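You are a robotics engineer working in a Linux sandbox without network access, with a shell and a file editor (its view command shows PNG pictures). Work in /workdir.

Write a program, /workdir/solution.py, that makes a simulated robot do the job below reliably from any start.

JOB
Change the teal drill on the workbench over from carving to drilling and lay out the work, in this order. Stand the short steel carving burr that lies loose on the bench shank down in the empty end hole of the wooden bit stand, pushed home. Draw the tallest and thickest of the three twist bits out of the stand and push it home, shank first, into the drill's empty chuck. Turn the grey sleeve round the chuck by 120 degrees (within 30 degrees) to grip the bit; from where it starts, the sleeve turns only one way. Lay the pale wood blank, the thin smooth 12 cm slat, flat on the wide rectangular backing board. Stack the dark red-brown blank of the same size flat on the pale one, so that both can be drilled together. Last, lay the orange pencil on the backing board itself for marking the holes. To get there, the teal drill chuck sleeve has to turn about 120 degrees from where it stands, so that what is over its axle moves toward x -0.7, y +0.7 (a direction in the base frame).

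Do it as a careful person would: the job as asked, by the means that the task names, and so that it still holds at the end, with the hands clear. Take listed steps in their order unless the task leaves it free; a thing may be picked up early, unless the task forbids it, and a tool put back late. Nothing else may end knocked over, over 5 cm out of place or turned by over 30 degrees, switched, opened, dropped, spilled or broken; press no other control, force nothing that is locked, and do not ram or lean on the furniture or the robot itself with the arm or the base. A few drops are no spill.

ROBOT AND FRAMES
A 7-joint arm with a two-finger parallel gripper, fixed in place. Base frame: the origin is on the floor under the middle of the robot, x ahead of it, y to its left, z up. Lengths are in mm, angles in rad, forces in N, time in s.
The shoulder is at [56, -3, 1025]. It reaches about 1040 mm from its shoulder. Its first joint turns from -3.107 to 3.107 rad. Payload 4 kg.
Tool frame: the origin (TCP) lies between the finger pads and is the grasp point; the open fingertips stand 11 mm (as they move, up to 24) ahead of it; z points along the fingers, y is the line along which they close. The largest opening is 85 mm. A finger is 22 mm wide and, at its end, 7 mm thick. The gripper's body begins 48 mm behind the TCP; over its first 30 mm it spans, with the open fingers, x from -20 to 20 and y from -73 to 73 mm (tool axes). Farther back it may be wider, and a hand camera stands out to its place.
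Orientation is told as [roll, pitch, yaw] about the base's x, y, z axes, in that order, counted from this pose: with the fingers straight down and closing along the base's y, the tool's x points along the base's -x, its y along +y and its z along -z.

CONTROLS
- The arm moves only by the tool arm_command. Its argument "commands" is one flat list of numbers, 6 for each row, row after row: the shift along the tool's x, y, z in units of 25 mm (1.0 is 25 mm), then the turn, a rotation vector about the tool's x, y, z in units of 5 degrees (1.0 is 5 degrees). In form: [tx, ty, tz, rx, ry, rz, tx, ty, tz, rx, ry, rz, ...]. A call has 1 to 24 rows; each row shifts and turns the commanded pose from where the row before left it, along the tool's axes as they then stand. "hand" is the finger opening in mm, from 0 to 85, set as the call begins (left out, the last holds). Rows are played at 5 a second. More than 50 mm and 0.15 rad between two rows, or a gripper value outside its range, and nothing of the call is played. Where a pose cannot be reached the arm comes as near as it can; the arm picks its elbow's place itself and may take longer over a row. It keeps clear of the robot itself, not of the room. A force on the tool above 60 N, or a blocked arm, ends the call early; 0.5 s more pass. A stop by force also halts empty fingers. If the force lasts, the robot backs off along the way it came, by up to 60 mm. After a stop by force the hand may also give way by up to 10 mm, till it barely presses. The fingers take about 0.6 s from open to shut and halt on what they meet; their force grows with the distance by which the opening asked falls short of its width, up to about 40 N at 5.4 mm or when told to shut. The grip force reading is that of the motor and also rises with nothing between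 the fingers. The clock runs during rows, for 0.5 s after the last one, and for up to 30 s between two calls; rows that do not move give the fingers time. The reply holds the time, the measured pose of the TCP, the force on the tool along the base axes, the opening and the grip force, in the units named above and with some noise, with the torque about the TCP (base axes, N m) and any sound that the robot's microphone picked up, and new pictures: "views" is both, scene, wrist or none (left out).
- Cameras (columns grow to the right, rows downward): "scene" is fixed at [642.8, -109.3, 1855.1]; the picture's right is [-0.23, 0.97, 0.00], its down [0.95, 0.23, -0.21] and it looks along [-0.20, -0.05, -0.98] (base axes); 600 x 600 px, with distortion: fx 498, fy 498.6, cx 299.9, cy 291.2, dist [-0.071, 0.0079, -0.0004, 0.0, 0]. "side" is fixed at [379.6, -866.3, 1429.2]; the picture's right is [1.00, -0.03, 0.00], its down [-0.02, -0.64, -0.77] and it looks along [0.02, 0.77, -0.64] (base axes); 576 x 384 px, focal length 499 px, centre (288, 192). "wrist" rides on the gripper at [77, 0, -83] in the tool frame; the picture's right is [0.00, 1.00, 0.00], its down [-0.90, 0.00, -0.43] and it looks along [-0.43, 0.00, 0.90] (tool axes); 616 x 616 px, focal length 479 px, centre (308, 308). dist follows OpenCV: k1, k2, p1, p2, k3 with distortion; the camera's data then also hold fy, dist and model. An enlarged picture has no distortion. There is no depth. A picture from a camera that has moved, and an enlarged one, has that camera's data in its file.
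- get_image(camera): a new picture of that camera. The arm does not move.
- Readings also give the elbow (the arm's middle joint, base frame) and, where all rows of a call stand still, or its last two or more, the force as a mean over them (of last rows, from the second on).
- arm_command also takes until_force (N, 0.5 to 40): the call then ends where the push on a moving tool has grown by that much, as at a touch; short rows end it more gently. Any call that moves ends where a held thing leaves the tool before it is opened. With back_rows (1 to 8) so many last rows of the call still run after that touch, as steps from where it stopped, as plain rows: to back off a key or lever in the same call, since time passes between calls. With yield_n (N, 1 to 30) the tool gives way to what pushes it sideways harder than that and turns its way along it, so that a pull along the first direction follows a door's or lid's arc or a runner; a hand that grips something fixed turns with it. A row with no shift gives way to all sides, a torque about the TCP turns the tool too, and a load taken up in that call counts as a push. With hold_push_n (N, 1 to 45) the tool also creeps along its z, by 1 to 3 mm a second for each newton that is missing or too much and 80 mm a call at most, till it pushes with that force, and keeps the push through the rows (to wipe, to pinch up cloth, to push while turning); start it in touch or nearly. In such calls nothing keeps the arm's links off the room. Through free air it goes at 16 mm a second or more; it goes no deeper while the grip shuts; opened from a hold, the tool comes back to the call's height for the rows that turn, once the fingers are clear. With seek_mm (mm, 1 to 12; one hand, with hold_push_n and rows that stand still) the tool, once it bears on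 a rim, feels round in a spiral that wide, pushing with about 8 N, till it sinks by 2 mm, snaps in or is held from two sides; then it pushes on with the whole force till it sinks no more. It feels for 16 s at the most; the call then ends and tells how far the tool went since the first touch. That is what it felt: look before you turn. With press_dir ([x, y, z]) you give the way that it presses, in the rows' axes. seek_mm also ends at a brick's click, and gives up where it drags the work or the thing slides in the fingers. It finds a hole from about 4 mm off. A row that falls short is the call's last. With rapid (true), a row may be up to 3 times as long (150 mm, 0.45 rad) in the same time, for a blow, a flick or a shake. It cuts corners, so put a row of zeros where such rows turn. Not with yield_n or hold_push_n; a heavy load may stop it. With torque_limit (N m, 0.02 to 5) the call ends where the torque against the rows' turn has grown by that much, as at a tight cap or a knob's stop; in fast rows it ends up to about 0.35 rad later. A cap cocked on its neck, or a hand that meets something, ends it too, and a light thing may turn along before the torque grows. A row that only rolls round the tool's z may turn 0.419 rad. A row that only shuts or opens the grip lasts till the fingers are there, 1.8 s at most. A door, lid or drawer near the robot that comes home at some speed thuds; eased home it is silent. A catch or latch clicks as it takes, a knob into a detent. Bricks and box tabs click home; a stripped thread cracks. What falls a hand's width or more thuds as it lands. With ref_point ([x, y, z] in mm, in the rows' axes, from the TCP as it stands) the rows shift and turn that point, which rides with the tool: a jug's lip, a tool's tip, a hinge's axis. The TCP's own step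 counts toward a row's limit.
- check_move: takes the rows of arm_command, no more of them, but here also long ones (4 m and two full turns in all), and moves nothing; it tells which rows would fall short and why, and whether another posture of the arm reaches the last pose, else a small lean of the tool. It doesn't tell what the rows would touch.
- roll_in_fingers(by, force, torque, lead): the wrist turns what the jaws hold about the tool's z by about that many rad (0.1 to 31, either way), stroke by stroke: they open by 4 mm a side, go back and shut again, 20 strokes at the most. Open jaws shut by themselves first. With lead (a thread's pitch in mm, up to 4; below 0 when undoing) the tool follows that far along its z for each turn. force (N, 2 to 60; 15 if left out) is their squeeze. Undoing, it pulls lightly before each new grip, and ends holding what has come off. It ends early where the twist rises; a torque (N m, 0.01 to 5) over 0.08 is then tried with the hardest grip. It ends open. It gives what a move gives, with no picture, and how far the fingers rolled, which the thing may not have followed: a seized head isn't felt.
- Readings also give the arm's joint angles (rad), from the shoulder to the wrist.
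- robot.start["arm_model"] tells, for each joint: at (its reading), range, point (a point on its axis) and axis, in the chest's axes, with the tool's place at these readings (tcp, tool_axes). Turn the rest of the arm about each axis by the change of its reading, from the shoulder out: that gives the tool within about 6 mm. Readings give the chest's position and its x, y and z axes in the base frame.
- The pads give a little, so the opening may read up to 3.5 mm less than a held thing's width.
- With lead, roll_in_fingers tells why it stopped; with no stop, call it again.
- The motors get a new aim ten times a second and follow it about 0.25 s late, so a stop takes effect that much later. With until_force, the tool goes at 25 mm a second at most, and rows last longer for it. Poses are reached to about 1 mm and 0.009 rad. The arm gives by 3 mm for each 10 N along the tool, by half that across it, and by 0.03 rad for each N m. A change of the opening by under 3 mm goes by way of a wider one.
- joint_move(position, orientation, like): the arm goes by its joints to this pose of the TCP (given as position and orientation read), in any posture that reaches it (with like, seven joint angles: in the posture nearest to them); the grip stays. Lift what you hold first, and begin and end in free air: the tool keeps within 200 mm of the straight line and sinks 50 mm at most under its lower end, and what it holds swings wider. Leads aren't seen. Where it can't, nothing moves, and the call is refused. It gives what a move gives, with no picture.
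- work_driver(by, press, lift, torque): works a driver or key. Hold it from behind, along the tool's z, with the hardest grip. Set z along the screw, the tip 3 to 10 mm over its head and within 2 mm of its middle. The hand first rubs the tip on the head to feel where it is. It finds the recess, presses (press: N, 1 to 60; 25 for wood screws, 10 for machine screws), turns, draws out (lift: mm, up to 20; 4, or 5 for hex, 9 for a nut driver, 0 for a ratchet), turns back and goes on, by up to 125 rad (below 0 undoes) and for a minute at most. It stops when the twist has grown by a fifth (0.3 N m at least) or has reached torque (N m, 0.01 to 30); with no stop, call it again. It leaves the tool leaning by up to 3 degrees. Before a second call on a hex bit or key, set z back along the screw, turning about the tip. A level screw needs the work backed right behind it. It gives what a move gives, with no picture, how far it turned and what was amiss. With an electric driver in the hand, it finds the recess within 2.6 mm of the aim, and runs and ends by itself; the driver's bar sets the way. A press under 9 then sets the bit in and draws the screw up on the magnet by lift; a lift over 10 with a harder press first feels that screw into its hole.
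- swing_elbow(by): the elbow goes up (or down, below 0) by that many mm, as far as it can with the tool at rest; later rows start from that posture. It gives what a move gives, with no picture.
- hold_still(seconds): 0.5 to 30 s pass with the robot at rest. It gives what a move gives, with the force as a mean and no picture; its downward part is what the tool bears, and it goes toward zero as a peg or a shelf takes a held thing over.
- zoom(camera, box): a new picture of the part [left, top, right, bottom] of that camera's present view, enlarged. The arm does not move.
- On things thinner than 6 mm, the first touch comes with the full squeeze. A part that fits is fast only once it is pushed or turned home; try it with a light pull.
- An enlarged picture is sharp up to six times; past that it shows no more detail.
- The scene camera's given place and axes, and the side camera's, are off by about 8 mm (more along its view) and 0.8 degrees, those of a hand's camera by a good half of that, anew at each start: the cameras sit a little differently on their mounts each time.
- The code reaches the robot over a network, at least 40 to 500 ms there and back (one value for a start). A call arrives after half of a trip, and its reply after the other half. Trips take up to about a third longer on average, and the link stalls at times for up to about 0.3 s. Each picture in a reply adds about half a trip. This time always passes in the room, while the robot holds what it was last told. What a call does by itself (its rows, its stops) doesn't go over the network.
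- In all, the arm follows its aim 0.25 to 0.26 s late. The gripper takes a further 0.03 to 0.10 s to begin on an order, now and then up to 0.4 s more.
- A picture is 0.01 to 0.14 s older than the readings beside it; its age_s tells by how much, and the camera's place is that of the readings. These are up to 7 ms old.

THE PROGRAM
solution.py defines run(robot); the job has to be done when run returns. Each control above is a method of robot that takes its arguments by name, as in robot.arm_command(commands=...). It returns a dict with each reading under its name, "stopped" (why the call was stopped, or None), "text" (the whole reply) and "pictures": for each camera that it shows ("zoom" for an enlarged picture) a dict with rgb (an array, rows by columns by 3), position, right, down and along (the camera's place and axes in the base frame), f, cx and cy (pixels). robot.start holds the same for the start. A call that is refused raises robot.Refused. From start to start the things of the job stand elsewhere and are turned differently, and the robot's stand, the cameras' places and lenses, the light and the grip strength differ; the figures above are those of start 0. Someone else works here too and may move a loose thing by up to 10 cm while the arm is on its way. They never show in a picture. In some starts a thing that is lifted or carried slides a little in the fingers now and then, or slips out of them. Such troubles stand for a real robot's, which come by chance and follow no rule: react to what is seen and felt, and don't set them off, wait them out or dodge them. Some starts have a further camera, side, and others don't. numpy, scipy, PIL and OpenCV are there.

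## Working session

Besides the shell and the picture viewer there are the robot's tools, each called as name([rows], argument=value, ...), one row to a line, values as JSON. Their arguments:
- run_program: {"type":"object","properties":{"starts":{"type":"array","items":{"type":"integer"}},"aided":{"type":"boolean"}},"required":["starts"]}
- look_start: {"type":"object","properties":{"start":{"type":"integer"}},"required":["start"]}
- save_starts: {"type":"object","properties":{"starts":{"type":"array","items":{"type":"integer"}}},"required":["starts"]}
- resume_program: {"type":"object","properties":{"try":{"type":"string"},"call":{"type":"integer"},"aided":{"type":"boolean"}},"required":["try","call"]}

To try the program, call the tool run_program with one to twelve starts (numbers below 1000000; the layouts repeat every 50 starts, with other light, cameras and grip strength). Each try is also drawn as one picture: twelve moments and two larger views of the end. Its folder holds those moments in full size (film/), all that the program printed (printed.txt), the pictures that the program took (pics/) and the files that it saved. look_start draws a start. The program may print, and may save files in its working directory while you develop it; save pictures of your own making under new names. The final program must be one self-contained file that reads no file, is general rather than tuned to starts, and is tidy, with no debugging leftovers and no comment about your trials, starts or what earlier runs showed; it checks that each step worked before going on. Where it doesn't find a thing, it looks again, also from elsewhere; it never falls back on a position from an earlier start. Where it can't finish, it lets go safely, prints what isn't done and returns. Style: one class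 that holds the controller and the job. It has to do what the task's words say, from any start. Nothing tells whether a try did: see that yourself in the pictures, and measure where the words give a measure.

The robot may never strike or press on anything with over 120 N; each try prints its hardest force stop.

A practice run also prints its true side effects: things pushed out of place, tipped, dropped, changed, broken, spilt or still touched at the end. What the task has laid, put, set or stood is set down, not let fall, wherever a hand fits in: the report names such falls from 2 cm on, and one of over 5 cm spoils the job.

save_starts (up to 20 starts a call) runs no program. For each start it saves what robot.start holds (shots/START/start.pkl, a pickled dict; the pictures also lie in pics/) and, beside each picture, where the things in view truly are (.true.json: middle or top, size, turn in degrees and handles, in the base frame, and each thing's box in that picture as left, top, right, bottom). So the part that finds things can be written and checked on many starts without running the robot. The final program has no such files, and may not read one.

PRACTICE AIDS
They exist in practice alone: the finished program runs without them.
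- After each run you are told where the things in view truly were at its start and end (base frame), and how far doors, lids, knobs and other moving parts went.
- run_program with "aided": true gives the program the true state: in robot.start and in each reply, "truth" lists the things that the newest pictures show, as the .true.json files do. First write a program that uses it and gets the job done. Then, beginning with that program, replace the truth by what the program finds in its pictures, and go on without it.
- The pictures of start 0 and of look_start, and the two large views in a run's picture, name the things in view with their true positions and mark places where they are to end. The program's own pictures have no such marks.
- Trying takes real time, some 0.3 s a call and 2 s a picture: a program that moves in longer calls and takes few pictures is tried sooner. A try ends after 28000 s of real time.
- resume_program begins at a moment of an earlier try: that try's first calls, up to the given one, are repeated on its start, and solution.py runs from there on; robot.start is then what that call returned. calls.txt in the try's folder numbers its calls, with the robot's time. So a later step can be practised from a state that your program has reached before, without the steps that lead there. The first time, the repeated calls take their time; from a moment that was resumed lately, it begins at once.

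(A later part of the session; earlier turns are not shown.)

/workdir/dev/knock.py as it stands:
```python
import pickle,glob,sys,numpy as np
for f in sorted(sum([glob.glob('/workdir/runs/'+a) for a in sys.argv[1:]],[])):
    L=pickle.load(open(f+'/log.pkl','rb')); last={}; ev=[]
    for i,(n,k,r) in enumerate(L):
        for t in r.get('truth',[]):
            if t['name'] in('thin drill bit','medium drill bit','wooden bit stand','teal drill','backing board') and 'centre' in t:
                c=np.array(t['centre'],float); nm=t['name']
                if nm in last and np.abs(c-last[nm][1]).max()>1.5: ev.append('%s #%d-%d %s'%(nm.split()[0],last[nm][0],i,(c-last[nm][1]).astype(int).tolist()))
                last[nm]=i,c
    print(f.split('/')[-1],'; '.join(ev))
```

run_program(starts=[71,78,79,84,88,103,111,117,125,138], aided=true)

```text
start 71: the program ran to its end; ended at 672 s after 370 calls; force stops 0; side effects: none; picture: runs/027_start71/film.png
truly, at the start (base frame, mm): carving burr middle [314.0, -328.0, 803.0], turned 73.0 degrees; fourth stand hole top [437.0, -312.0, 808.0], turned -45.0 degrees; thick drill bit middle [457.0, -293.0, 857.0], turned -135.0 degrees; teal drill chuck mouth top [430.0, -495.0, 835.0], turned 134.0 degrees; teal drill chuck sleeve middle [421.0, -504.0, 835.0], turned to 0.0 degrees (shut 0.0, open 240.0); pale wood blank middle [431.0, -188.0, 809.0], turned 64.0 degrees; backing board top [750.0, -184.0, 822.0], turned -45.0 degrees; dark wood blank middle [601.0, -24.0, 809.0], turned -58.0 degrees; orange pencil middle [726.0, 34.0, 803.0], turned 125.0 degrees
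truly, at the end (base frame, mm): carving burr middle [437.0, -312.0, 834.0], turned 37.0 degrees; fourth stand hole top [437.0, -312.0, 808.0], turned -45.0 degrees; thick drill bit middle [466.0, -461.0, 832.0], turned -69.0 degrees; teal drill chuck mouth top [430.0, -495.0, 835.0], turned 133.0 degrees; teal drill chuck sleeve middle [421.0, -504.0, 835.0], turned to 119.1 degrees (shut 0.0, open 240.0); pale wood blank middle [680.0, -254.0, 831.0], turned 45.0 degrees; backing board top [750.0, -184.0, 822.0], turned -45.0 degrees; dark wood blank middle [680.0, -253.0, 849.0], turned -135.0 degrees; orange pencil middle [786.0, -148.0, 825.0], turned -135.0 degrees; backing board middle [750.0, -184.0, 811.0], turned -135.0 degrees; wood paring middle [902.0, -180.0, 802.0], turned 55.0 degrees; sanding block middle [1004.0, -169.0, 815.0], turned -135.0 degrees; thin drill bit middle [496.0, -253.0, 847.0], turned -135.0 degrees; medium drill bit middle [477.0, -273.0, 852.0], turned -135.0 degrees; open polish tin middle [972.0, -350.0, 814.0], turned -45.0 degrees; wood paring middle [658.0, -431.0, 802.0], turned -15.0 degrees
truly, parts that move: teal drill chuck sleeve turns from 0 (shut) to 240 (open) degrees: 0 at the start, 0 to 119.1 on the way, 119.1 at the end; teal drill chuck turns from 0 (shut) to 360 (open) degrees: 0 at the start, -0.1 to 0 on the way, -0.1 at the end; middle bench drawer slides from 0 (shut) to 360 (open) mm: 0 at the start, 0 to 0 on the way, 0 at the end; teal drill direction switch slides from 0 (shut) to 6 (open) mm: -0 at the start, -0 to -0 on the way, -0 at the end; teal drill trigger slides from 0 (shut) to 9 (open) mm: -0 at the start, -0 to -0 on the way, -0 at the end; teal drill lock button slides from 0 (shut) to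 4 (open) mm: -0 at the start, -0 to -0 on the way, -0 at the end; left bench drawer slides from 0 (shut) to 360 (open) mm: 0 at the start, 0 to 0 on the way, 0 at the end; vice jaw slides from -30 (shut) to 15 (open) mm: 0 at the start, 0 to 0 on the way, 0 at the end
lay_pale: the pale blank is no longer where it was
The job is done.
calls 371 cpu 79 MB 285

start 78: the program ran to its end; ended at 704 s after 373 calls; force stops 0; side effects: none; picture: runs/027_start78/film.png
truly, at the start (base frame, mm): carving burr middle [40.0, -404.0, 803.0], turned 28.0 degrees; fourth stand hole top [138.0, -480.0, 808.0], turned -90.0 degrees; thick drill bit middle [166.0, -480.0, 857.0], turned 180.0 degrees; teal drill chuck mouth top [4.0, -604.0, 835.0], turned 89.0 degrees; teal drill chuck sleeve middle [-9.0, -604.0, 835.0], turned to 0.0 degrees (shut 0.0, open 240.0); pale wood blank middle [275.0, -384.0, 809.0], turned 159.0 degrees; backing board top [450.0, -610.0, 822.0], turned -90.0 degrees; dark wood blank middle [534.0, -313.0, 809.0], turned -74.0 degrees; orange pencil middle [623.0, -314.0, 803.0], turned 110.0 degrees; medium drill bit middle [194.0, -480.0, 852.0], turned 180.0 degrees; thin drill bit middle [222.0, -480.0, 847.0], turned 180.0 degrees; wooden bit stand middle [180.0, -480.0, 817.0], turned 180.0 degrees
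truly, at the end (base frame, mm): fourth stand hole top [138.0, -480.0, 808.0], turned -90.0 degrees; thick drill bit middle [53.0, -606.0, 832.0], turned -167.0 degrees; teal drill chuck mouth top [4.0, -605.0, 835.0], turned 88.0 degrees; teal drill chuck sleeve middle [-9.0, -604.0, 835.0], turned to 118.9 degrees (shut 0.0, open 240.0); pale wood blank middle [349.0, -610.0, 831.0], turned -180.0 degrees; backing board top [450.0, -610.0, 822.0], turned -90.0 degrees; dark wood blank middle [351.0, -610.0, 849.0], turned -180.0 degrees; orange pencil middle [502.0, -607.0, 825.0], turned 160.0 degrees; backing board middle [450.0, -610.0, 811.0], turned 180.0 degrees; wood paring middle [560.0, -715.0, 802.0], turned 10.0 degrees; sanding block middle [640.0, -780.0, 815.0], turned 180.0 degrees; medium drill bit middle [194.0, -480.0, 852.0], turned 180.0 degrees; open polish tin middle [490.0, -885.0, 814.0], turned -90.0 degrees; wood paring middle [210.0, -720.0, 802.0], turned -60.0 degrees; wooden bit stand middle [180.0, -480.0, 817.0], turned 180.0 degrees; paint brush middle [320.0, -880.0, 808.0], turned 180.0 degrees
truly, parts that move: teal drill chuck sleeve turns from 0 (shut) to 240 (open) degrees: 0 at the start, 0 to 118.9 on the way, 118.9 at the end; teal drill chuck turns from 0 (shut) to 360 (open) degrees: 0 at the start, 0 to 0.3 on the way, 0.2 at the end; middle bench drawer slides from 0 (shut) to 360 (open) mm: 0 at the start, 0 to 0 on the way, 0 at the end; teal drill direction switch slides from 0 (shut) to 6 (open) mm: -0 at the start, -0 to -0 on the way, -0 at the end; teal drill trigger slides from 0 (shut) to 9 (open) mm: -0 at the start, -0 to -0 on the way, -0 at the end; teal drill lock button slides from 0 (shut) to 4 (open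) mm: -0 at the start, -0 to -0 on the way, -0 at the end; vice screw bar turns from -2700 (shut) to 1350 (open) degrees: 0 at the start, 0 to 0 on the way, 0 at the end; vice jaw slides from -30 (shut) to 15 (open) mm: 0 at the start, 0 to 0 on the way, 0 at the end
stack_dark: the dark blank is no longer where it was
The job is done.
calls 374 cpu 78 MB 286

start 79: the program ran to its end; ended at 794 s after 381 calls; force stops 0; side effects: none; picture: runs/027_start79/film.png
truly, at the start (base frame, mm): carving burr middle [314.0, -328.0, 803.0], turned 73.0 degrees; fourth stand hole top [437.0, -312.0, 808.0], turned -45.0 degrees; thick drill bit middle [457.0, -293.0, 857.0], turned -135.0 degrees; teal drill chuck mouth top [430.0, -495.0, 835.0], turned 134.0 degrees; teal drill chuck sleeve middle [421.0, -504.0, 835.0], turned to 0.0 degrees (shut 0.0, open 240.0); pale wood blank middle [354.0, -175.0, 809.0], turned -5.0 degrees; backing board top [750.0, -184.0, 822.0], turned -45.0 degrees; dark wood blank middle [721.0, -4.0, 809.0], turned 62.0 degrees; orange pencil middle [562.0, 35.0, 803.0], turned -153.0 degrees; teal drill chuck middle [428.0, -497.0, 835.0], turned to 0.0 degrees (shut 0.0, open 360.0); teal drill middle [377.0, -655.0, 827.0], turned 45.0 degrees; teal drill direction switch middle [330.0, -655.0, 827.0], slid to -0.0 (shut 0.0, open 6.0); medium drill bit middle [477.0, -273.0, 852.0], turned -135.0 degrees; quench tin middle [152.0, -725.0, 848.0], turned -45.0 degrees; teal drill trigger middle [340.0, -675.0, 828.0], slid to -0.0 (shut 0.0, open 9.0); wooden bit stand middle [467.0, -283.0, 817.0], turned -135.0 degrees
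truly, at the end (base frame, mm): fourth stand hole top [437.0, -312.0, 808.0], turned -45.0 degrees; thick drill bit middle [466.0, -461.0, 832.0], turned 61.0 degrees; teal drill chuck mouth top [430.0, -495.0, 835.0], turned 133.0 degrees; teal drill chuck sleeve middle [421.0, -504.0, 835.0], turned to 119.4 degrees (shut 0.0, open 240.0); pale wood blank middle [681.0, -254.0, 831.0], turned 45.0 degrees; backing board top [750.0, -184.0, 822.0], turned -45.0 degrees; dark wood blank middle [681.0, -254.0, 849.0], turned 45.0 degrees; orange pencil middle [786.0, -147.0, 825.0], turned -135.0 degrees; backing board middle [750.0, -184.0, 811.0], turned -135.0 degrees; wood paring middle [902.0, -180.0, 802.0], turned 55.0 degrees; sanding block middle [1004.0, -169.0, 815.0], turned -135.0 degrees; medium drill bit middle [477.0, -273.0, 852.0], turned -135.0 degrees; open polish tin middle [972.0, -350.0, 814.0], turned -45.0 degrees; wood paring middle [658.0, -431.0, 802.0], turned -15.0 degrees; wooden bit stand middle [467.0, -283.0, 817.0], turned -135.0 degrees; paint brush middle [849.0, -466.0, 808.0], turned -135.0 degrees
truly, parts that move: teal drill chuck sleeve turns from 0 (shut) to 240 (open) degrees: 0 at the start, 0 to 119.4 on the way, 119.4 at the end; teal drill chuck turns from 0 (shut) to 360 (open) degrees: 0 at the start, -0.1 to 0 on the way, -0.1 at the end; teal drill direction switch slides from 0 (shut) to 6 (open) mm: -0 at the start, -0 to -0 on the way, -0 at the end; teal drill trigger slides from 0 (shut) to 9 (open) mm: -0 at the start, -0 to -0 on the way, -0 at the end; middle bench drawer slides from 0 (shut) to 360 (open) mm: 0 at the start, 0 to 0 on the way, 0 at the end; teal drill lock button slides from 0 (shut) to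 4 (open) mm: -0 at the start, -0 to -0 on the way, -0 at the end; vice jaw slides from -30 (shut) to 15 (open) mm: 0 at the start, 0 to 0 on the way, 0 at the end; vice screw bar turns from -2700 (shut) to 1350 (open) degrees: 0 at the start, 0 to 0 on the way, 0 at the end
lay_pale: the pale blank is no longer where it was
The job is done.
calls 382 cpu 77 MB 285

start 84: the program ran to its end; ended at 708 s after 359 calls; force stops 0; side effects: none; picture: runs/027_start84/film.png
truly, at the start (base frame, mm): carving burr middle [314.0, -328.0, 803.0], turned 73.0 degrees; fourth stand hole top [437.0, -312.0, 808.0], turned -45.0 degrees; thick drill bit middle [457.0, -293.0, 857.0], turned -135.0 degrees; teal drill chuck mouth top [430.0, -495.0, 835.0], turned 134.0 degrees; teal drill chuck sleeve middle [421.0, -504.0, 835.0], turned to 0.0 degrees (shut 0.0, open 240.0); pale wood blank middle [683.0, -24.0, 809.0], turned 105.0 degrees; backing board top [750.0, -184.0, 822.0], turned -45.0 degrees; dark wood blank middle [664.0, 138.0, 809.0], turned 62.0 degrees; orange pencil middle [870.0, 84.0, 803.0], turned 154.0 degrees; thin drill bit middle [496.0, -253.0, 847.0], turned -135.0 degrees; medium drill bit middle [477.0, -273.0, 852.0], turned -135.0 degrees; wooden bit stand middle [467.0, -283.0, 817.0], turned -135.0 degrees; backing board middle [750.0, -184.0, 811.0], turned -135.0 degrees; teal drill chuck middle [428.0, -497.0, 835.0], turned to 0.0 degrees (shut 0.0, open 360.0); wood paring middle [658.0, -431.0, 802.0], turned -15.0 degrees; middle bench drawer middle [468.0, -284.0, 656.0], slid to 0.0 (shut 0.0, open 360.0)
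truly, at the end (base frame, mm): carving burr middle [438.0, -312.0, 834.0], turned 36.0 degrees; fourth stand hole top [437.0, -312.0, 808.0], turned -45.0 degrees; thick drill bit middle [466.0, -461.0, 832.0], turned -70.0 degrees; teal drill chuck mouth top [431.0, -495.0, 835.0], turned 133.0 degrees; teal drill chuck sleeve middle [422.0, -504.0, 835.0], turned to 119.0 degrees (shut 0.0, open 240.0); pale wood blank middle [677.0, -256.0, 831.0], turned 45.0 degrees; backing board top [750.0, -184.0, 822.0], turned -45.0 degrees; dark wood blank middle [677.0, -255.0, 849.0], turned 44.0 degrees; orange pencil middle [785.0, -148.0, 825.0], turned -135.0 degrees; backing board middle [750.0, -184.0, 811.0], turned -135.0 degrees; wood paring middle [902.0, -180.0, 802.0], turned 55.0 degrees; sanding block middle [1004.0, -169.0, 815.0], turned -135.0 degrees; thin drill bit middle [496.0, -253.0, 847.0], turned -135.0 degrees; medium drill bit middle [477.0, -273.0, 852.0], turned -135.0 degrees; open polish tin middle [972.0, -350.0, 814.0], turned -45.0 degrees; wood paring middle [658.0, -431.0, 802.0], turned -15.0 degrees
truly, parts that move: teal drill chuck sleeve turns from 0 (shut) to 240 (open) degrees: 0 at the start, 0 to 119 on the way, 119 at the end; teal drill chuck turns from 0 (shut) to 360 (open) degrees: 0 at the start, -0.1 to 0 on the way, -0.1 at the end; middle bench drawer slides from 0 (shut) to 360 (open) mm: 0 at the start, 0 to 0 on the way, 0 at the end; teal drill direction switch slides from 0 (shut) to 6 (open) mm: -0 at the start, -0 to -0 on the way, -0 at the end; teal drill trigger slides from 0 (shut) to 9 (open) mm: -0 at the start, -0 to -0 on the way, -0 at the end; teal drill lock button slides from 0 (shut) to 4 (open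) mm: -0 at the start, -0 to -0 on the way, -0 at the end; left bench drawer slides from 0 (shut) to 360 (open) mm: 0 at the start, 0 to 0 on the way, 0 at the end; vice jaw slides from -30 (shut) to 15 (open) mm: 0 at the start, 0 to 0 on the way, 0 at the end
The job is done.
calls 360 cpu 75 MB 286

start 88: the program ran to its end; ended at 689 s after 333 calls; force stops 0; side effects: none; picture: runs/027_start88/film.png
truly, at the start (base frame, mm): carving burr middle [90.0, -404.0, 803.0], turned 28.0 degrees; fourth stand hole top [188.0, -480.0, 808.0], turned -90.0 degrees; thick drill bit middle [216.0, -480.0, 857.0], turned 180.0 degrees; teal drill chuck mouth top [54.0, -604.0, 835.0], turned 89.0 degrees; teal drill chuck sleeve middle [41.0, -604.0, 835.0], turned to 0.0 degrees (shut 0.0, open 240.0); pale wood blank middle [279.0, -372.0, 809.0], turned 96.0 degrees; backing board top [500.0, -610.0, 822.0], turned -90.0 degrees; dark wood blank middle [530.0, -352.0, 809.0], turned -145.0 degrees; orange pencil middle [751.0, -387.0, 803.0], turned -77.0 degrees; medium drill bit middle [244.0, -480.0, 852.0], turned 180.0 degrees; thin drill bit middle [272.0, -480.0, 847.0], turned 180.0 degrees; wooden bit stand middle [230.0, -480.0, 817.0], turned 180.0 degrees; teal drill chuck middle [51.0, -604.0, 835.0], turned to 0.0 degrees (shut 0.0, open 360.0); wood paring middle [260.0, -720.0, 802.0], turned -60.0 degrees; backing board middle [500.0, -610.0, 811.0], turned 180.0 degrees
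truly, at the end (base frame, mm): carving burr middle [188.0, -480.0, 834.0], turned 8.0 degrees; fourth stand hole top [188.0, -480.0, 808.0], turned -90.0 degrees; thick drill bit middle [103.0, -605.0, 832.0], turned 80.0 degrees; teal drill chuck mouth top [54.0, -604.0, 835.0], turned 88.0 degrees; teal drill chuck sleeve middle [41.0, -604.0, 835.0], turned to 118.7 degrees (shut 0.0, open 240.0); pale wood blank middle [400.0, -610.0, 831.0], turned 0.0 degrees; backing board top [500.0, -610.0, 822.0], turned -90.0 degrees; dark wood blank middle [401.0, -609.0, 849.0], turned -180.0 degrees; orange pencil middle [569.0, -610.0, 825.0], turned 0.0 degrees; backing board middle [500.0, -610.0, 811.0], turned 180.0 degrees; wood paring middle [610.0, -715.0, 802.0], turned 10.0 degrees; sanding block middle [690.0, -780.0, 815.0], turned 180.0 degrees; medium drill bit middle [244.0, -480.0, 852.0], turned 180.0 degrees; open polish tin middle [540.0, -885.0, 814.0], turned -90.0 degrees; wood paring middle [830.0, -560.0, 802.0], turned -30.0 degrees; wood paring middle [260.0, -720.0, 802.0], turned -60.0 degrees
truly, parts that move: teal drill chuck sleeve turns from 0 (shut) to 240 (open) degrees: 0 at the start, 0 to 118.7 on the way, 118.7 at the end; teal drill chuck turns from 0 (shut) to 360 (open) degrees: 0 at the start, 0 to 0.2 on the way, 0.1 at the end; teal drill direction switch slides from 0 (shut) to 6 (open) mm: -0 at the start, -0 to -0 on the way, -0 at the end; teal drill trigger slides from 0 (shut) to 9 (open) mm: -0 at the start, -0 to -0 on the way, -0 at the end; teal drill lock button slides from 0 (shut) to 4 (open) mm: -0 at the start, -0 to -0 on the way, -0 at the end; vice screw bar turns from -2700 (shut) to 1350 (open) degrees: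 0 at the start, 0 to 0 on the way, 0 at the end; vice jaw slides from -30 (shut) to 15 (open) mm: 0 at the start, 0 to 0 on the way, 0 at the end; spring clamp arm turns from 0 (shut) to 42 (open) degrees: -0 at the start, -0 to -0 on the way, -0 at the end
The job is done.
calls 334 cpu 71 MB 287

start 103: the program ran to its end; ended at 968 s after 437 calls; force stops 0; side effects: none; picture: runs/027_start103/film.png
truly, at the start (base frame, mm): carving burr middle [40.0, -454.0, 803.0], turned 28.0 degrees; fourth stand hole top [138.0, -530.0, 808.0], turned -90.0 degrees; thick drill bit middle [166.0, -530.0, 857.0], turned 180.0 degrees; teal drill chuck mouth top [4.0, -654.0, 835.0], turned 89.0 degrees; teal drill chuck sleeve middle [-9.0, -654.0, 835.0], turned to 0.0 degrees (shut 0.0, open 240.0); pale wood blank middle [275.0, -422.0, 809.0], turned 49.0 degrees; backing board top [450.0, -660.0, 822.0], turned -90.0 degrees; dark wood blank middle [422.0, -454.0, 809.0], turned 151.0 degrees; orange pencil middle [531.0, -473.0, 803.0], turned 96.0 degrees; teal drill middle [-147.0, -730.0, 827.0], turned 0.0 degrees; teal drill chuck middle [1.0, -654.0, 835.0], turned to 0.0 degrees (shut 0.0, open 360.0); quench tin middle [-355.0, -620.0, 848.0], turned -90.0 degrees; teal drill direction switch middle [-180.0, -696.0, 827.0], slid to -0.0 (shut 0.0, open 6.0); medium drill bit middle [194.0, -530.0, 852.0], turned 180.0 degrees
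truly, at the end (base frame, mm): carving burr middle [138.0, -529.0, 834.0], turned 4.0 degrees; fourth stand hole top [138.0, -530.0, 808.0], turned -90.0 degrees; thick drill bit middle [53.0, -654.0, 832.0], turned 81.0 degrees; teal drill chuck mouth top [4.0, -654.0, 835.0], turned 89.0 degrees; teal drill chuck sleeve middle [-9.0, -654.0, 835.0], turned to 118.3 degrees (shut 0.0, open 240.0); pale wood blank middle [349.0, -640.0, 831.0], turned 0.0 degrees; backing board top [450.0, -660.0, 822.0], turned -90.0 degrees; dark wood blank middle [348.0, -639.0, 849.0], turned -180.0 degrees; orange pencil middle [501.0, -657.0, 825.0], turned 160.0 degrees; backing board middle [450.0, -660.0, 811.0], turned 180.0 degrees; wood paring middle [560.0, -765.0, 802.0], turned 10.0 degrees; sanding block middle [640.0, -830.0, 815.0], turned 180.0 degrees; medium drill bit middle [194.0, -530.0, 852.0], turned 180.0 degrees; open polish tin middle [490.0, -935.0, 814.0], turned -90.0 degrees; wood paring middle [780.0, -610.0, 802.0], turned -30.0 degrees; wood paring middle [210.0, -770.0, 802.0], turned -60.0 degrees
truly, parts that move: teal drill chuck sleeve turns from 0 (shut) to 240 (open) degrees: 0 at the start, 0 to 118.3 on the way, 118.3 at the end; teal drill chuck turns from 0 (shut) to 360 (open) degrees: 0 at the start, -0.1 to 0 on the way, -0.1 at the end; teal drill direction switch slides from 0 (shut) to 6 (open) mm: -0 at the start, -0 to -0 on the way, -0 at the end; middle bench drawer slides from 0 (shut) to 360 (open) mm: 0 at the start, 0 to 0 on the way, 0 at the end; teal drill trigger slides from 0 (shut) to 9 (open) mm: -0 at the start, -0 to -0 on the way, -0 at the end; teal drill lock button slides from 0 (shut) to 4 (open) mm: -0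 at the start, -0 to -0 on the way, -0 at the end; vice jaw slides from -30 (shut) to 15 (open) mm: 0 at the start, 0 to 0 on the way, 0 at the end; vice screw bar turns from -2700 (shut) to 1350 (open) degrees: 0 at the start, 0 to 0 on the way, 0 at the end
stack_dark: the dark blank is no longer where it was
lay_pencil: the pencil slipped out of the fingers
The job is done.
calls 438 cpu 85 MB 292

start 111: the program ran to its end; ended at 915 s after 511 calls; force stops 0; side effects: none; picture: runs/027_start111/film.png
truly, at the start (base frame, mm): carving burr middle [40.0, -404.0, 803.0], turned 28.0 degrees; fourth stand hole top [138.0, -480.0, 808.0], turned -90.0 degrees; thick drill bit middle [166.0, -480.0, 857.0], turned 180.0 degrees; teal drill chuck mouth top [4.0, -604.0, 835.0], turned 89.0 degrees; teal drill chuck sleeve middle [-9.0, -604.0, 835.0], turned to 0.0 degrees (shut 0.0, open 240.0); pale wood blank middle [287.0, -329.0, 809.0], turned -142.0 degrees; backing board top [450.0, -610.0, 822.0], turned -90.0 degrees; dark wood blank middle [442.0, -398.0, 809.0], turned 175.0 degrees; orange pencil middle [582.0, -468.0, 803.0], turned 37.0 degrees; thin drill bit middle [222.0, -480.0, 847.0], turned 180.0 degrees; medium drill bit middle [194.0, -480.0, 852.0], turned 180.0 degrees; wooden bit stand middle [180.0, -480.0, 817.0], turned 180.0 degrees
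truly, at the end (base frame, mm): carving burr middle [137.0, -479.0, 834.0], turned 19.0 degrees; fourth stand hole top [138.0, -480.0, 808.0], turned -90.0 degrees; thick drill bit middle [53.0, -605.0, 832.0], turned -164.0 degrees; teal drill chuck mouth top [4.0, -604.0, 835.0], turned 88.0 degrees; teal drill chuck sleeve middle [-9.0, -604.0, 835.0], turned to 118.5 degrees (shut 0.0, open 240.0); pale wood blank middle [349.0, -610.0, 831.0], turned -180.0 degrees; backing board top [450.0, -610.0, 822.0], turned -90.0 degrees; dark wood blank middle [348.0, -610.0, 849.0], turned -180.0 degrees; orange pencil middle [519.0, -613.0, 825.0], turned -20.0 degrees; backing board middle [450.0, -610.0, 811.0], turned 180.0 degrees; wood paring middle [560.0, -715.0, 802.0], turned 10.0 degrees; sanding block middle [640.0, -780.0, 815.0], turned 180.0 degrees; thin drill bit middle [222.0, -480.0, 847.0], turned 180.0 degrees; medium drill bit middle [194.0, -480.0, 852.0], turned 180.0 degrees; open polish tin middle [490.0, -885.0, 814.0], turned -90.0 degrees; wood paring middle [210.0, -720.0, 802.0], turned -60.0 degrees
truly, parts that move: teal drill chuck sleeve turns from 0 (shut) to 240 (open) degrees: 0 at the start, 0 to 118.6 on the way, 118.5 at the end; teal drill chuck turns from 0 (shut) to 360 (open) degrees: 0 at the start, -0.1 to 0 on the way, -0.1 at the end; middle bench drawer slides from 0 (shut) to 360 (open) mm: 0 at the start, 0 to 0 on the way, 0 at the end; teal drill trigger slides from 0 (shut) to 9 (open) mm: -0 at the start, -0 to -0 on the way, -0 at the end; teal drill direction switch slides from 0 (shut) to 6 (open) mm: -0 at the start, -0 to -0 on the way, -0 at the end; teal drill lock button slides from 0 (shut) to 4 (open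) mm: -0 at the start, -0 to -0 on the way, -0 at the end; left bench drawer slides from 0 (shut) to 360 (open) mm: 0 at the start, 0 to 0 on the way, 0 at the end; vice jaw slides from -30 (shut) to 15 (open) mm: 0 at the start, 0 to 0 on the way, 0 at the end
stand_burr: the burr does not go into its hole
The job is done.
calls 512 cpu 77 MB 287

start 117: the program ran to its end; ended at 724 s after 385 calls; force stops 0; side effects: none; picture: runs/027_start117/film.png
truly, at the start (base frame, mm): carving burr middle [40.0, -404.0, 803.0], turned 28.0 degrees; fourth stand hole top [138.0, -480.0, 808.0], turned -90.0 degrees; thick drill bit middle [166.0, -480.0, 857.0], turned 180.0 degrees; teal drill chuck mouth top [4.0, -604.0, 835.0], turned 89.0 degrees; teal drill chuck sleeve middle [-9.0, -604.0, 835.0], turned to 0.0 degrees (shut 0.0, open 240.0); pale wood blank middle [233.0, -395.0, 809.0], turned -179.0 degrees; backing board top [450.0, -610.0, 822.0], turned -90.0 degrees; dark wood blank middle [503.0, -327.0, 809.0], turned -86.0 degrees; orange pencil middle [761.0, -381.0, 803.0], turned -114.0 degrees; medium drill bit middle [194.0, -480.0, 852.0], turned 180.0 degrees; thin drill bit middle [222.0, -480.0, 847.0], turned 180.0 degrees; wooden bit stand middle [180.0, -480.0, 817.0], turned 180.0 degrees; teal drill chuck middle [1.0, -604.0, 835.0], turned to 0.0 degrees (shut 0.0, open 360.0)
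truly, at the end (base frame, mm): fourth stand hole top [138.0, -480.0, 808.0], turned -90.0 degrees; thick drill bit middle [53.0, -606.0, 832.0], turned 76.0 degrees; teal drill chuck mouth top [4.0, -605.0, 835.0], turned 88.0 degrees; teal drill chuck sleeve middle [-9.0, -605.0, 835.0], turned to 118.6 degrees (shut 0.0, open 240.0); pale wood blank middle [351.0, -610.0, 831.0], turned 180.0 degrees; backing board top [450.0, -610.0, 822.0], turned -90.0 degrees; dark wood blank middle [351.0, -609.0, 849.0], turned 180.0 degrees; orange pencil middle [520.0, -610.0, 825.0], turned 0.0 degrees; backing board middle [450.0, -610.0, 811.0], turned 180.0 degrees; wood paring middle [560.0, -715.0, 802.0], turned 10.0 degrees; sanding block middle [640.0, -780.0, 815.0], turned 180.0 degrees; open polish tin middle [490.0, -885.0, 814.0], turned -90.0 degrees; wood paring middle [210.0, -720.0, 802.0], turned -60.0 degrees; wood paring middle [780.0, -560.0, 802.0], turned -30.0 degrees; wooden bit stand middle [180.0, -480.0, 817.0], turned 180.0 degrees; paint brush middle [320.0, -880.0, 808.0], turned 180.0 degrees
truly, parts that move: teal drill chuck sleeve turns from 0 (shut) to 240 (open) degrees: 0 at the start, 0 to 118.6 on the way, 118.6 at the end; teal drill chuck turns from 0 (shut) to 360 (open) degrees: 0 at the start, -0.1 to 0 on the way, -0.1 at the end; middle bench drawer slides from 0 (shut) to 360 (open) mm: 0 at the start, 0 to 0 on the way, 0 at the end; teal drill direction switch slides from 0 (shut) to 6 (open) mm: -0 at the start, -0 to -0 on the way, -0 at the end; teal drill trigger slides from 0 (shut) to 9 (open) mm: -0 at the start, -0 to -0 on the way, -0 at the end; teal drill lock button slides from 0 (shut) to 4 (open) mm: -0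 at the start, -0 to -0 on the way, -0 at the end; vice screw bar turns from -2700 (shut) to 1350 (open) degrees: 0 at the start, 0 to 0 on the way, 0 at the end; vice jaw slides from -30 (shut) to 15 (open) mm: 0 at the start, 0 to 0 on the way, 0 at the end
lay_pale: the pale blank is no longer where it was
The job is done.
calls 386 cpu 79 MB 288

start 125: the program ran to its end; ended at 603 s after 338 calls; force stops 0; side effects: none; picture: runs/027_start125/film.png
truly, at the start (base frame, mm): carving burr middle [40.0, -404.0, 803.0], turned 28.0 degrees; fourth stand hole top [138.0, -480.0, 808.0], turned -90.0 degrees; thick drill bit middle [166.0, -480.0, 857.0], turned 180.0 degrees; teal drill chuck mouth top [4.0, -604.0, 835.0], turned 89.0 degrees; teal drill chuck sleeve middle [-9.0, -604.0, 835.0], turned to 0.0 degrees (shut 0.0, open 240.0); pale wood blank middle [280.0, -406.0, 809.0], turned -90.0 degrees; backing board top [450.0, -610.0, 822.0], turned -90.0 degrees; dark wood blank middle [492.0, -324.0, 809.0], turned 87.0 degrees; orange pencil middle [389.0, -322.0, 803.0], turned -31.0 degrees; thin drill bit middle [222.0, -480.0, 847.0], turned 180.0 degrees; medium drill bit middle [194.0, -480.0, 852.0], turned 180.0 degrees; wooden bit stand middle [180.0, -480.0, 817.0], turned 180.0 degrees
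truly, at the end (base frame, mm): carving burr middle [137.0, -480.0, 834.0], turned -17.0 degrees; fourth stand hole top [138.0, -480.0, 808.0], turned -90.0 degrees; thick drill bit middle [53.0, -606.0, 832.0], turned 16.0 degrees; teal drill chuck mouth top [4.0, -604.0, 835.0], turned 88.0 degrees; teal drill chuck sleeve middle [-9.0, -604.0, 835.0], turned to 119.6 degrees (shut 0.0, open 240.0); pale wood blank middle [348.0, -610.0, 831.0], turned 180.0 degrees; backing board top [450.0, -610.0, 822.0], turned -90.0 degrees; dark wood blank middle [348.0, -609.0, 849.0], turned 0.0 degrees; orange pencil middle [519.0, -613.0, 825.0], turned -20.0 degrees; backing board middle [450.0, -610.0, 811.0], turned 180.0 degrees; wood paring middle [560.0, -715.0, 802.0], turned 10.0 degrees; sanding block middle [640.0, -780.0, 815.0], turned 180.0 degrees; thin drill bit middle [222.0, -480.0, 847.0], turned 180.0 degrees; medium drill bit middle [194.0, -480.0, 852.0], turned 180.0 degrees; open polish tin middle [490.0, -885.0, 814.0], turned -90.0 degrees; wood paring middle [210.0, -720.0, 802.0], turned -60.0 degrees
truly, parts that move: teal drill chuck sleeve turns from 0 (shut) to 240 (open) degrees: 0 at the start, 0 to 119.6 on the way, 119.6 at the end; teal drill chuck turns from 0 (shut) to 360 (open) degrees: 0 at the start, -0.1 to 0 on the way, -0.1 at the end; teal drill direction switch slides from 0 (shut) to 6 (open) mm: -0 at the start, -0 to -0 on the way, -0 at the end; teal drill trigger slides from 0 (shut) to 9 (open) mm: -0 at the start, -0 to -0 on the way, -0 at the end; teal drill lock button slides from 0 (shut) to 4 (open) mm: -0 at the start, -0 to -0 on the way, -0 at the end; vice screw bar turns from -2700 (shut) to 1350 (open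) degrees: 0 at the start, 0 to 0 on the way, 0 at the end; vice jaw slides from -30 (shut) to 15 (open) mm: 0 at the start, 0 to 0 on the way, 0 at the end
The job is done.
calls 339 cpu 71 MB 288

start 138: the program ran to its end; ended at 764 s after 382 calls; force stops 0; side effects: none; picture: runs/027_start138/film.png
truly, at the start (base frame, mm): carving burr middle [90.0, -404.0, 803.0], turned 28.0 degrees; fourth stand hole top [188.0, -480.0, 808.0], turned -90.0 degrees; thick drill bit middle [216.0, -480.0, 857.0], turned 180.0 degrees; teal drill chuck mouth top [54.0, -604.0, 835.0], turned 89.0 degrees; teal drill chuck sleeve middle [41.0, -604.0, 835.0], turned to 0.0 degrees (shut 0.0, open 240.0); pale wood blank middle [279.0, -372.0, 809.0], turned 96.0 degrees; backing board top [500.0, -610.0, 822.0], turned -90.0 degrees; dark wood blank middle [530.0, -352.0, 809.0], turned -145.0 degrees; orange pencil middle [751.0, -387.0, 803.0], turned -77.0 degrees; teal drill chuck middle [51.0, -604.0, 835.0], turned to 0.0 degrees (shut 0.0, open 360.0); medium drill bit middle [244.0, -480.0, 852.0], turned 180.0 degrees; wooden bit stand middle [230.0, -480.0, 817.0], turned 180.0 degrees; teal drill middle [-97.0, -680.0, 827.0], turned 0.0 degrees; thin drill bit middle [272.0, -480.0, 847.0], turned 180.0 degrees; teal drill direction switch middle [-130.0, -646.0, 827.0], slid to -0.0 (shut 0.0, open 6.0); teal drill trigger middle [-137.0, -668.0, 828.0], slid to -0.0 (shut 0.0, open 9.0)
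truly, at the end (base frame, mm): carving burr middle [188.0, -479.0, 834.0], turned -12.0 degrees; fourth stand hole top [188.0, -480.0, 808.0], turned -90.0 degrees; thick drill bit middle [103.0, -606.0, 832.0], turned -100.0 degrees; teal drill chuck mouth top [54.0, -605.0, 835.0], turned 88.0 degrees; teal drill chuck sleeve middle [41.0, -605.0, 835.0], turned to 117.8 degrees (shut 0.0, open 240.0); pale wood blank middle [401.0, -610.0, 831.0], turned 0.0 degrees; backing board top [500.0, -610.0, 822.0], turned -90.0 degrees; dark wood blank middle [396.0, -610.0, 849.0], turned 180.0 degrees; orange pencil middle [569.0, -610.0, 825.0], turned 0.0 degrees; backing board middle [500.0, -610.0, 811.0], turned 180.0 degrees; wood paring middle [610.0, -715.0, 802.0], turned 10.0 degrees; sanding block middle [690.0, -780.0, 815.0], turned 180.0 degrees; open polish tin middle [540.0, -885.0, 814.0], turned -90.0 degrees; wood paring middle [830.0, -560.0, 802.0], turned -30.0 degrees; wood paring middle [260.0, -720.0, 802.0], turned -60.0 degrees; wooden bit stand middle [230.0, -480.0, 817.0], turned 180.0 degrees
truly, parts that move: teal drill chuck sleeve turns from 0 (shut) to 240 (open) degrees: 0 at the start, 0 to 117.8 on the way, 117.8 at the end; teal drill chuck turns from 0 (shut) to 360 (open) degrees: 0 at the start, 0 to 0.3 on the way, 0.2 at the end; teal drill direction switch slides from 0 (shut) to 6 (open) mm: -0 at the start, -0 to -0 on the way, -0 at the end; teal drill trigger slides from 0 (shut) to 9 (open) mm: -0 at the start, -0 to -0 on the way, -0 at the end; middle bench drawer slides from 0 (shut) to 360 (open) mm: 0 at the start, 0 to 0 on the way, 0 at the end; teal drill lock button slides from 0 (shut) to 4 (open) mm: -0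 at the start, -0 to -0 on the way, -0 at the end; left bench drawer slides from 0 (shut) to 360 (open) mm: 0 at the start, 0 to 0 on the way, 0 at the end; vice screw bar turns from -2700 (shut) to 1350 (open) degrees: 0 at the start, 0 to 0 on the way, 0 at the end
stack_dark: the dark blank is no longer where it was
The job is done.
calls 383 cpu 79 MB 287
```

```bash
cd /workdir/runs/027_start111; n=$(grep -n '^WATCH burr' diag.txt | head -1 | cut -d: -f1); sed -n "$((n-1)),$((n+48))p" diag.txt | cut -c1-165; grep -E '^(MEAS|LOAD|INS|SETB)' diag.txt | head -8
```

```text
  fit burr 1 (0.5, 1.5, 1.0, 0.0, 0.0, 1.5) 0.68 moved [-0.  -1.   0.5] [0.  0.  0.6]
WATCH burr [ 0.  -0.6  0. ] (#70)
   #71 131.1 arm_c {'until_force': 4.0} [41.3, -400.8, 829.0] F[0.1, 0.6, 0.5] T[0.01, 0.02, 0.01] w19.5/0.0  
   #72 get_image {'camera': 'wrist'}
   #73 zoom {'camera': 'wrist', 'box': [189, 243, 442, 496]}
  fit burr 1 (0.5, 1.5, 1.0, 0.0, 0.0, 1.5) 0.65 moved [ 0.2 -0.1  1.1] [0. 0. 0.]
WATCH burr [ 0.3 -0.7  0. ] (#73)
   #74 133.0 arm_c  [41.0, -401.0, 829.4] F[-0.2, 0.3, 1.2] T[-0.01, 0.01, 0.02] w19.5/0.0  
   #75 134.8 arm_c {'until_force': 2.5} [40.4, -402.0, 825.8] F[-0.6, -0.3, 0.6] T[0.0, 0.03, 0.01] w19.5/0.0 stopped in row 6: the force on the tool changed by as m
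   #76 136.4 arm_c {'hand': 0.0} [40.4, -401.9, 825.8] F[-0.25, 0.25, 0.19] T[-0.03, -0.03, -0.03] w6.1/42.4  
   #77 138.1 arm_c  [41.1, -400.8, 877.5] F[0.0, -0.5, 0.3] T[0.01, -0.03, 0.0] w6.1/42.7  
   #78 139.6 arm_c  [39.8, -402.4, 987.3] F[-0.1, -0.7, -0.4] T[0.08, 0.01, 0.01] w6.1/42.3  
   #79 143.3 joint  [110.3, -399.6, 1006.0] F[-0.1, -0.2, 0.4] T[-0.03, 0.02, -0.01] w6.1/42.8  
   #80 145.8 joint  [115.8, -477.7, 993.0] F[0.5, 0.8, -0.2] T[0.0, 0.01, -0.03] w6.1/42.6  
   #81 150.8 arm_c {'until_force': 7.0} [115.1, -477.1, 884.2] F[0.2, -1.2, 0.3] T[0.02, -0.03, 0.01] w6.1/42.3  
   #82 get_image {'camera': 'wrist'}
   #83 zoom {'camera': 'wrist', 'box': [152, 218, 484, 551]}
  fit burr 1 (3.0, 0.5, 0.5, 0.0, 1.0, 0.5) 0.51 moved [ 3.2 -0.5 -0.1] [0.  0.1 0.2]
  fit burr 1 (6.0, 0.5, 3.0, 0.0, 7.0, 0.5) 0.61 moved [-3.1 -1.  -6.1] [0.  3.4 0.1]
LOAD burr was [-0.9 -0.   0.2] (#83) NOW [-3.6 -1.  -6.1] (#83)
   #84 152.6 arm_c {'until_force': 7.0} [108.3, -475.4, 885.1] F[0.4, -0.6, -0.4] T[-0.01, -0.02, -0.02] w6.1/42.1  
   #85 153.7 arm_c  [107.8, -475.7, 873.7] F[-0.7, -0.3, 0.5] T[0.0, 0.03, 0.0] w6.1/42.4  
   #86 154.8 arm_c  [108.6, -476.4, 873.7] F[0.0, 0.4, 0.6] T[0.02, 0.04, -0.01] w6.1/42.6  
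   #87 155.8 arm_c  [109.8, -476.8, 874.8] F[0.0, 0.5, 0.2] T[0.02, -0.03, 0.0] w6.1/42.3  
   #88 156.9 arm_c  [109.7, -476.8, 874.8] F[0.1, 0.5, -0.1] T[0.02, 0.02, 0.01] w6.1/42.4  
   #89 157.9 arm_c  [109.9, -475.9, 874.6] F[-0.5, 0.5, 0.6] T[-0.01, 0.02, -0.03] w6.1/41.9  
   #90 159.0 arm_c  [109.1, -477.1, 874.7] F[0.2, 0.0, -0.7] T[-0.02, 0.0, 0.0] w6.1/42.3  
   #91 163.0 arm_c {'until_force': 2.5} [109.3, -476.6, 860.8] F[0.3, 0.2, 1.2] T[-0.03, -0.04, 0.02] w6.1/42.1 stopped in row 17: the force on the tool changed by a
   #92 164.1 arm_c  [108.9, -476.7, 866.9] F[-0.6, 0.7, -0.6] T[0.01, 0.02, 0.0] w6.1/42.2  
   #93 165.1 arm_c  [107.1, -475.7, 866.9] F[0.5, -1.0, -0.3] T[-0.01, -0.01, -0.02] w6.1/42.6  
   #94 166.2 arm_c  [108.2, -476.2, 866.9] F[-0.5, 0.0, 0.2] T[0.03, 0.01, 0.03] w6.1/42.2  
   #95 167.2 arm_c  [106.7, -476.7, 868.0] F[0.0, 0.0, -0.1] T[0.04, 0.03, 0.04] w6.1/42.3  
   #96 168.3 arm_c  [107.9, -475.9, 866.9] F[-0.6, -0.9, 0.3] T[-0.02, -0.05, -0.02] w6.1/42.3  
   #97 169.3 arm_c  [107.6, -475.7, 867.0] F[1.0, 0.0, 0.4] T[0.0, 0.04, 0.01] w6.1/41.9  
   #98 170.4 arm_c  [107.6, -475.8, 868.1] F[0.2, 0.4, -0.9] T[0.01, -0.03, -0.03] w6.1/42.2  
   #99 173.1 arm_c {'until_force': 2.5} [106.8, -476.8, 860.8] F[0.7, -0.6, 0.9] T[0.01, 0.02, 0.04] w6.1/42.4 stopped in row 10: the force on the tool changed by as
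   #100 174.1 arm_c  [106.7, -476.5, 867.1] F[0.2, -0.2, 0.6] T[0.01, -0.03, -0.01] w6.1/42.4  
   #101 175.1 arm_c  [111.0, -476.2, 868.6] F[0.7, 0.3, -0.6] T[0.01, -0.04, -0.02] w6.1/42.3  
   #102 176.2 arm_c  [110.8, -476.2, 867.4] F[-0.6, -0.1, -0.6] T[0.02, 0.01, -0.01] w6.1/42.4  
   #103 178.7 arm_c {'until_force': 2.5} [110.6, -476.2, 861.0] F[-0.7, 0.6, 1.1] T[0.01, -0.02, 0.01] w6.1/42.3 stopped in row 9: the force on the tool changed by a
   #104 179.8 arm_c  [110.5, -476.2, 867.7] F[0.1, -0.1, -0.1] T[0.01, -0.01, 0.02] w6.1/42.8  
   #105 180.8 arm_c  [108.6, -477.6, 867.4] F[-0.2, -1.2, -0.4] T[-0.01, -0.03, 0.0] w6.1/42.2  
   #106 183.3 arm_c {'until_force': 2.5} [107.8, -478.3, 860.7] F[0.2, -0.4, 1.2] T[-0.02, -0.02, 0.05] w6.1/41.9 stopped in row 9: the force on the tool changed by 
   #107 184.4 arm_c  [107.6, -478.0, 866.8] F[-0.4, -0.5, -0.2] T[-0.03, -0.01, 0.03] w6.1/42.6  
   #108 185.4 arm_c  [110.7, -477.7, 866.7] F[0.1, -0.5, 0.2] T[0.01, 0.0, -0.01] w6.1/42.5  
   #109 186.5 arm_c  [109.3, -478.1, 867.7] F[-0.4, 0.4, 0.1] T[0.01, -0.01, 0.01] w6.1/42.1  
   #110 187.6 arm_c  [110.9, -477.9, 867.7] F[0.6, -0.2, 0.6] T[0.0, -0.03, 0.0] w6.1/41.9  
   #111 188.6 arm_c  [109.6, -477.2, 867.7] F[0.4, -0.1, 0.2] T[-0.03, -0.03, -0.01] w6.1/42.1  
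   #112 189.7 arm_c  [109.2, -478.2, 866.6] F[0.3, -0.2, -0.7] T[-0.02, 0.01, -0.01] w6.1/42.0  
   #113 190.7 arm_c  [109.4, -478.1, 867.6] F[0.2, 0.1, -0.2] T[0.01, 0.02, 0.01] w6.1/42.0  
MEASURED stand [0.1 0.2 0.1] (#58)
LOAD burr was [-0.9 -0.   0.2] (#83) NOW [-3.6 -1.  -6.1] (#83)
SETBACK stand_burr the burr does not go into its hole
MEASURED stand [0.4 0.3 0. ] (#212)
MEASURED burr [0.4 0.2 0.8] (#241)
LOAD burr was [ 0.5 -0.2  0.6] (#261) NOW [ 1.2 -0.   0.6] (#261)
INSERTED False calls 11 sunk 10.9
MEASURED drill [-0.   0.4  1.2] (#305)
```

```bash
cd /workdir/runs; grep -E '^(MEAS|LOAD|WATCH|FOUND).*(dark|pale)|fit dark' 027_start138/diag.txt | tail -16 | cut -c1-170; python3 ../dev/knock.py '027*'; grep -h 'fit drill 4' 027*/diag.txt | awk '{printf "%s ",$10}'; echo; grep -h 'MEASURED drill' 027*/diag.txt | awk -F'[][]' '{printf "[%s] ",$2}'; echo; grep -h '^INSERTED' 027*/diag.txt 026*/diag.txt| awk '{printf "%s/%s/%s ",$2,$4,$6}'
```

```text
  fit dark blank 5 (4.0, 4.0, 8.0, 12.0, 10.0, 2.0) 0.80 moved [-13.6   0.1  -2.1] [-0.3  0.6 -0. ]
  fit dark blank 5 (4.0, 4.0, 8.0, 12.0, 10.0, 2.0) 0.80 moved [14.2  0.1 -2. ] [-0.2  0.3 -0. ]
  fit dark blank 4 (1.0, 1.0, 2.2, 2.4, 2.0, 1.0) 0.73 moved [ 0.1  0.3 -0.1] [-0.8 -0.   0.2]
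MEASURED dark blank [ 0.4 -0.6 -0.9] yaw -0.2 tilt 0 (#314)
  fit dark blank 1 (0.5, 1.5, 1.0, 0.0, 0.0, 1.5) 0.82 moved [ 0.5 -0.4  0.1] [ 0.   0.  -0.2]
WATCH dark blank [ 0.9 -0.9 -0.9] yaw -0.4 tilt 0 (#321)
  fit dark blank 1 (0.5, 1.5, 1.0, 0.0, 0.0, 1.5) 0.80 moved [ 1.3  0.2 -0.1] [-0.  -0.   0.1]
WATCH dark blank [ 2.2 -0.7 -0.9] yaw -0.2 tilt 0 (#323)
FOUND pale blank [ 399.  -609.4  840. ] [-2.   0.6  0. ] yaw -0.3 tilt 0 (#333)
  fit dark blank 1 (2.0, 0.5, 1.0, 0.0, 0.5, 0.5) 0.81 moved [-0.8 -0.4 -0.4] [ 0.  -0.5  0. ]
  fit dark blank 1 (4.0, 0.5, 6.0, 0.0, 1.5, 0.5) 0.82 moved [-0.2 -0.3 -2.9] [ 0.  -2.6  0. ]
LOAD dark blank was [ 3.1  0.3 -0.6] yaw -0.1 tilt 1 (#337) NOW [ 2.4 -0.1 -1. ] yaw -0.1 tilt 1 (#337)
  fit dark blank 1 (5.0, 4.0, 0.0, 0.0, 0.0, 3.0) 0.81 moved [-1.9  0.   0. ] [ 0.  0. -0.]
  fit dark blank 1 (5.0, 4.0, 0.0, 0.0, 0.0, 3.0) 0.81 moved [-15.8   0.    0. ] [ 0.  0. -0.]
  fit dark blank 1 (5.0, 4.0, 0.0, 0.0, 0.0, 3.0) 0.81 moved [12.1  0.   0. ] [ 0.  0. -0.]
FOUND dark blank [ 397.  -609.8  858. ] [1.  0.2 0. ] yaw -0.1 tilt 0 (#346)
027_start103 
027_start111 
027_start117 
027_start125 
027_start138 
027_start71 
027_start78 
027_start79 
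027_start84 
027_start88 
0.62 0.62 0.62 0.64 0.62 0.66 0.64 0.65 0.61 0.55 0.63 0.64 0.65 0.65 0.63 0.64 0.59 0.59 0.65 0.63 
[-0.1  0.4  0.7] [-0.1  0.4  0.7] [-0.   0.4  1.2] [0.4 0.3 1.1] [0.3 0.1 0.7] [0.6 0.  0.8] [-0.3  0.4  0.9] [0.2 0.5 1.2] [ 0.2 -0.1  0.8] [ 0.3 -0.   0.8] [ 0.1 -0.2  0.6] [ 0.4 -0.2  0.9] [-0.3  0.3  0.5] [0.1 0.5 0.6] [ 0.1 -0.1  0.5] [ 0.3 -0.1  0.6] [-0.2 -0.2  1.2] [ 0.2 -0.2  1.1] [-0.3  0.2  0.6] [-0.3  0.1  0.4] 
False/9/10.7 True/16/34.7 False/11/10.9 True/14/36.1 False/12/10.6 True/18/36.0 False/14/10.5 True/16/35.6 False/13/11.0 True/14/35.3 False/9/11.4 True/13/35.2 False/13/11.3 True/13/34.8 False/10/11.2 True/17/36.0 False/9/10.4 True/13/35.3 False/10/10.4 True/15/35.1 False/12/10.6 True/17/35.1 False/10/10.2 True/22/35.2 False/10/10.9 True/29/35.9 False/9/11.1 False/111/40.2 True/12/34.7 False/14/9.7 True/15/35.6 False/10/9.5 True/17/35.7 False/12/10.8 True/14/35.5 False/10/10.6 True/20/35.5 False/20/12.5 True/17/35.1 False/38/10.6 True/15/36.0 False/14/10.6 True/13/35.7 False/13/10.0 True/17/36.0 
```

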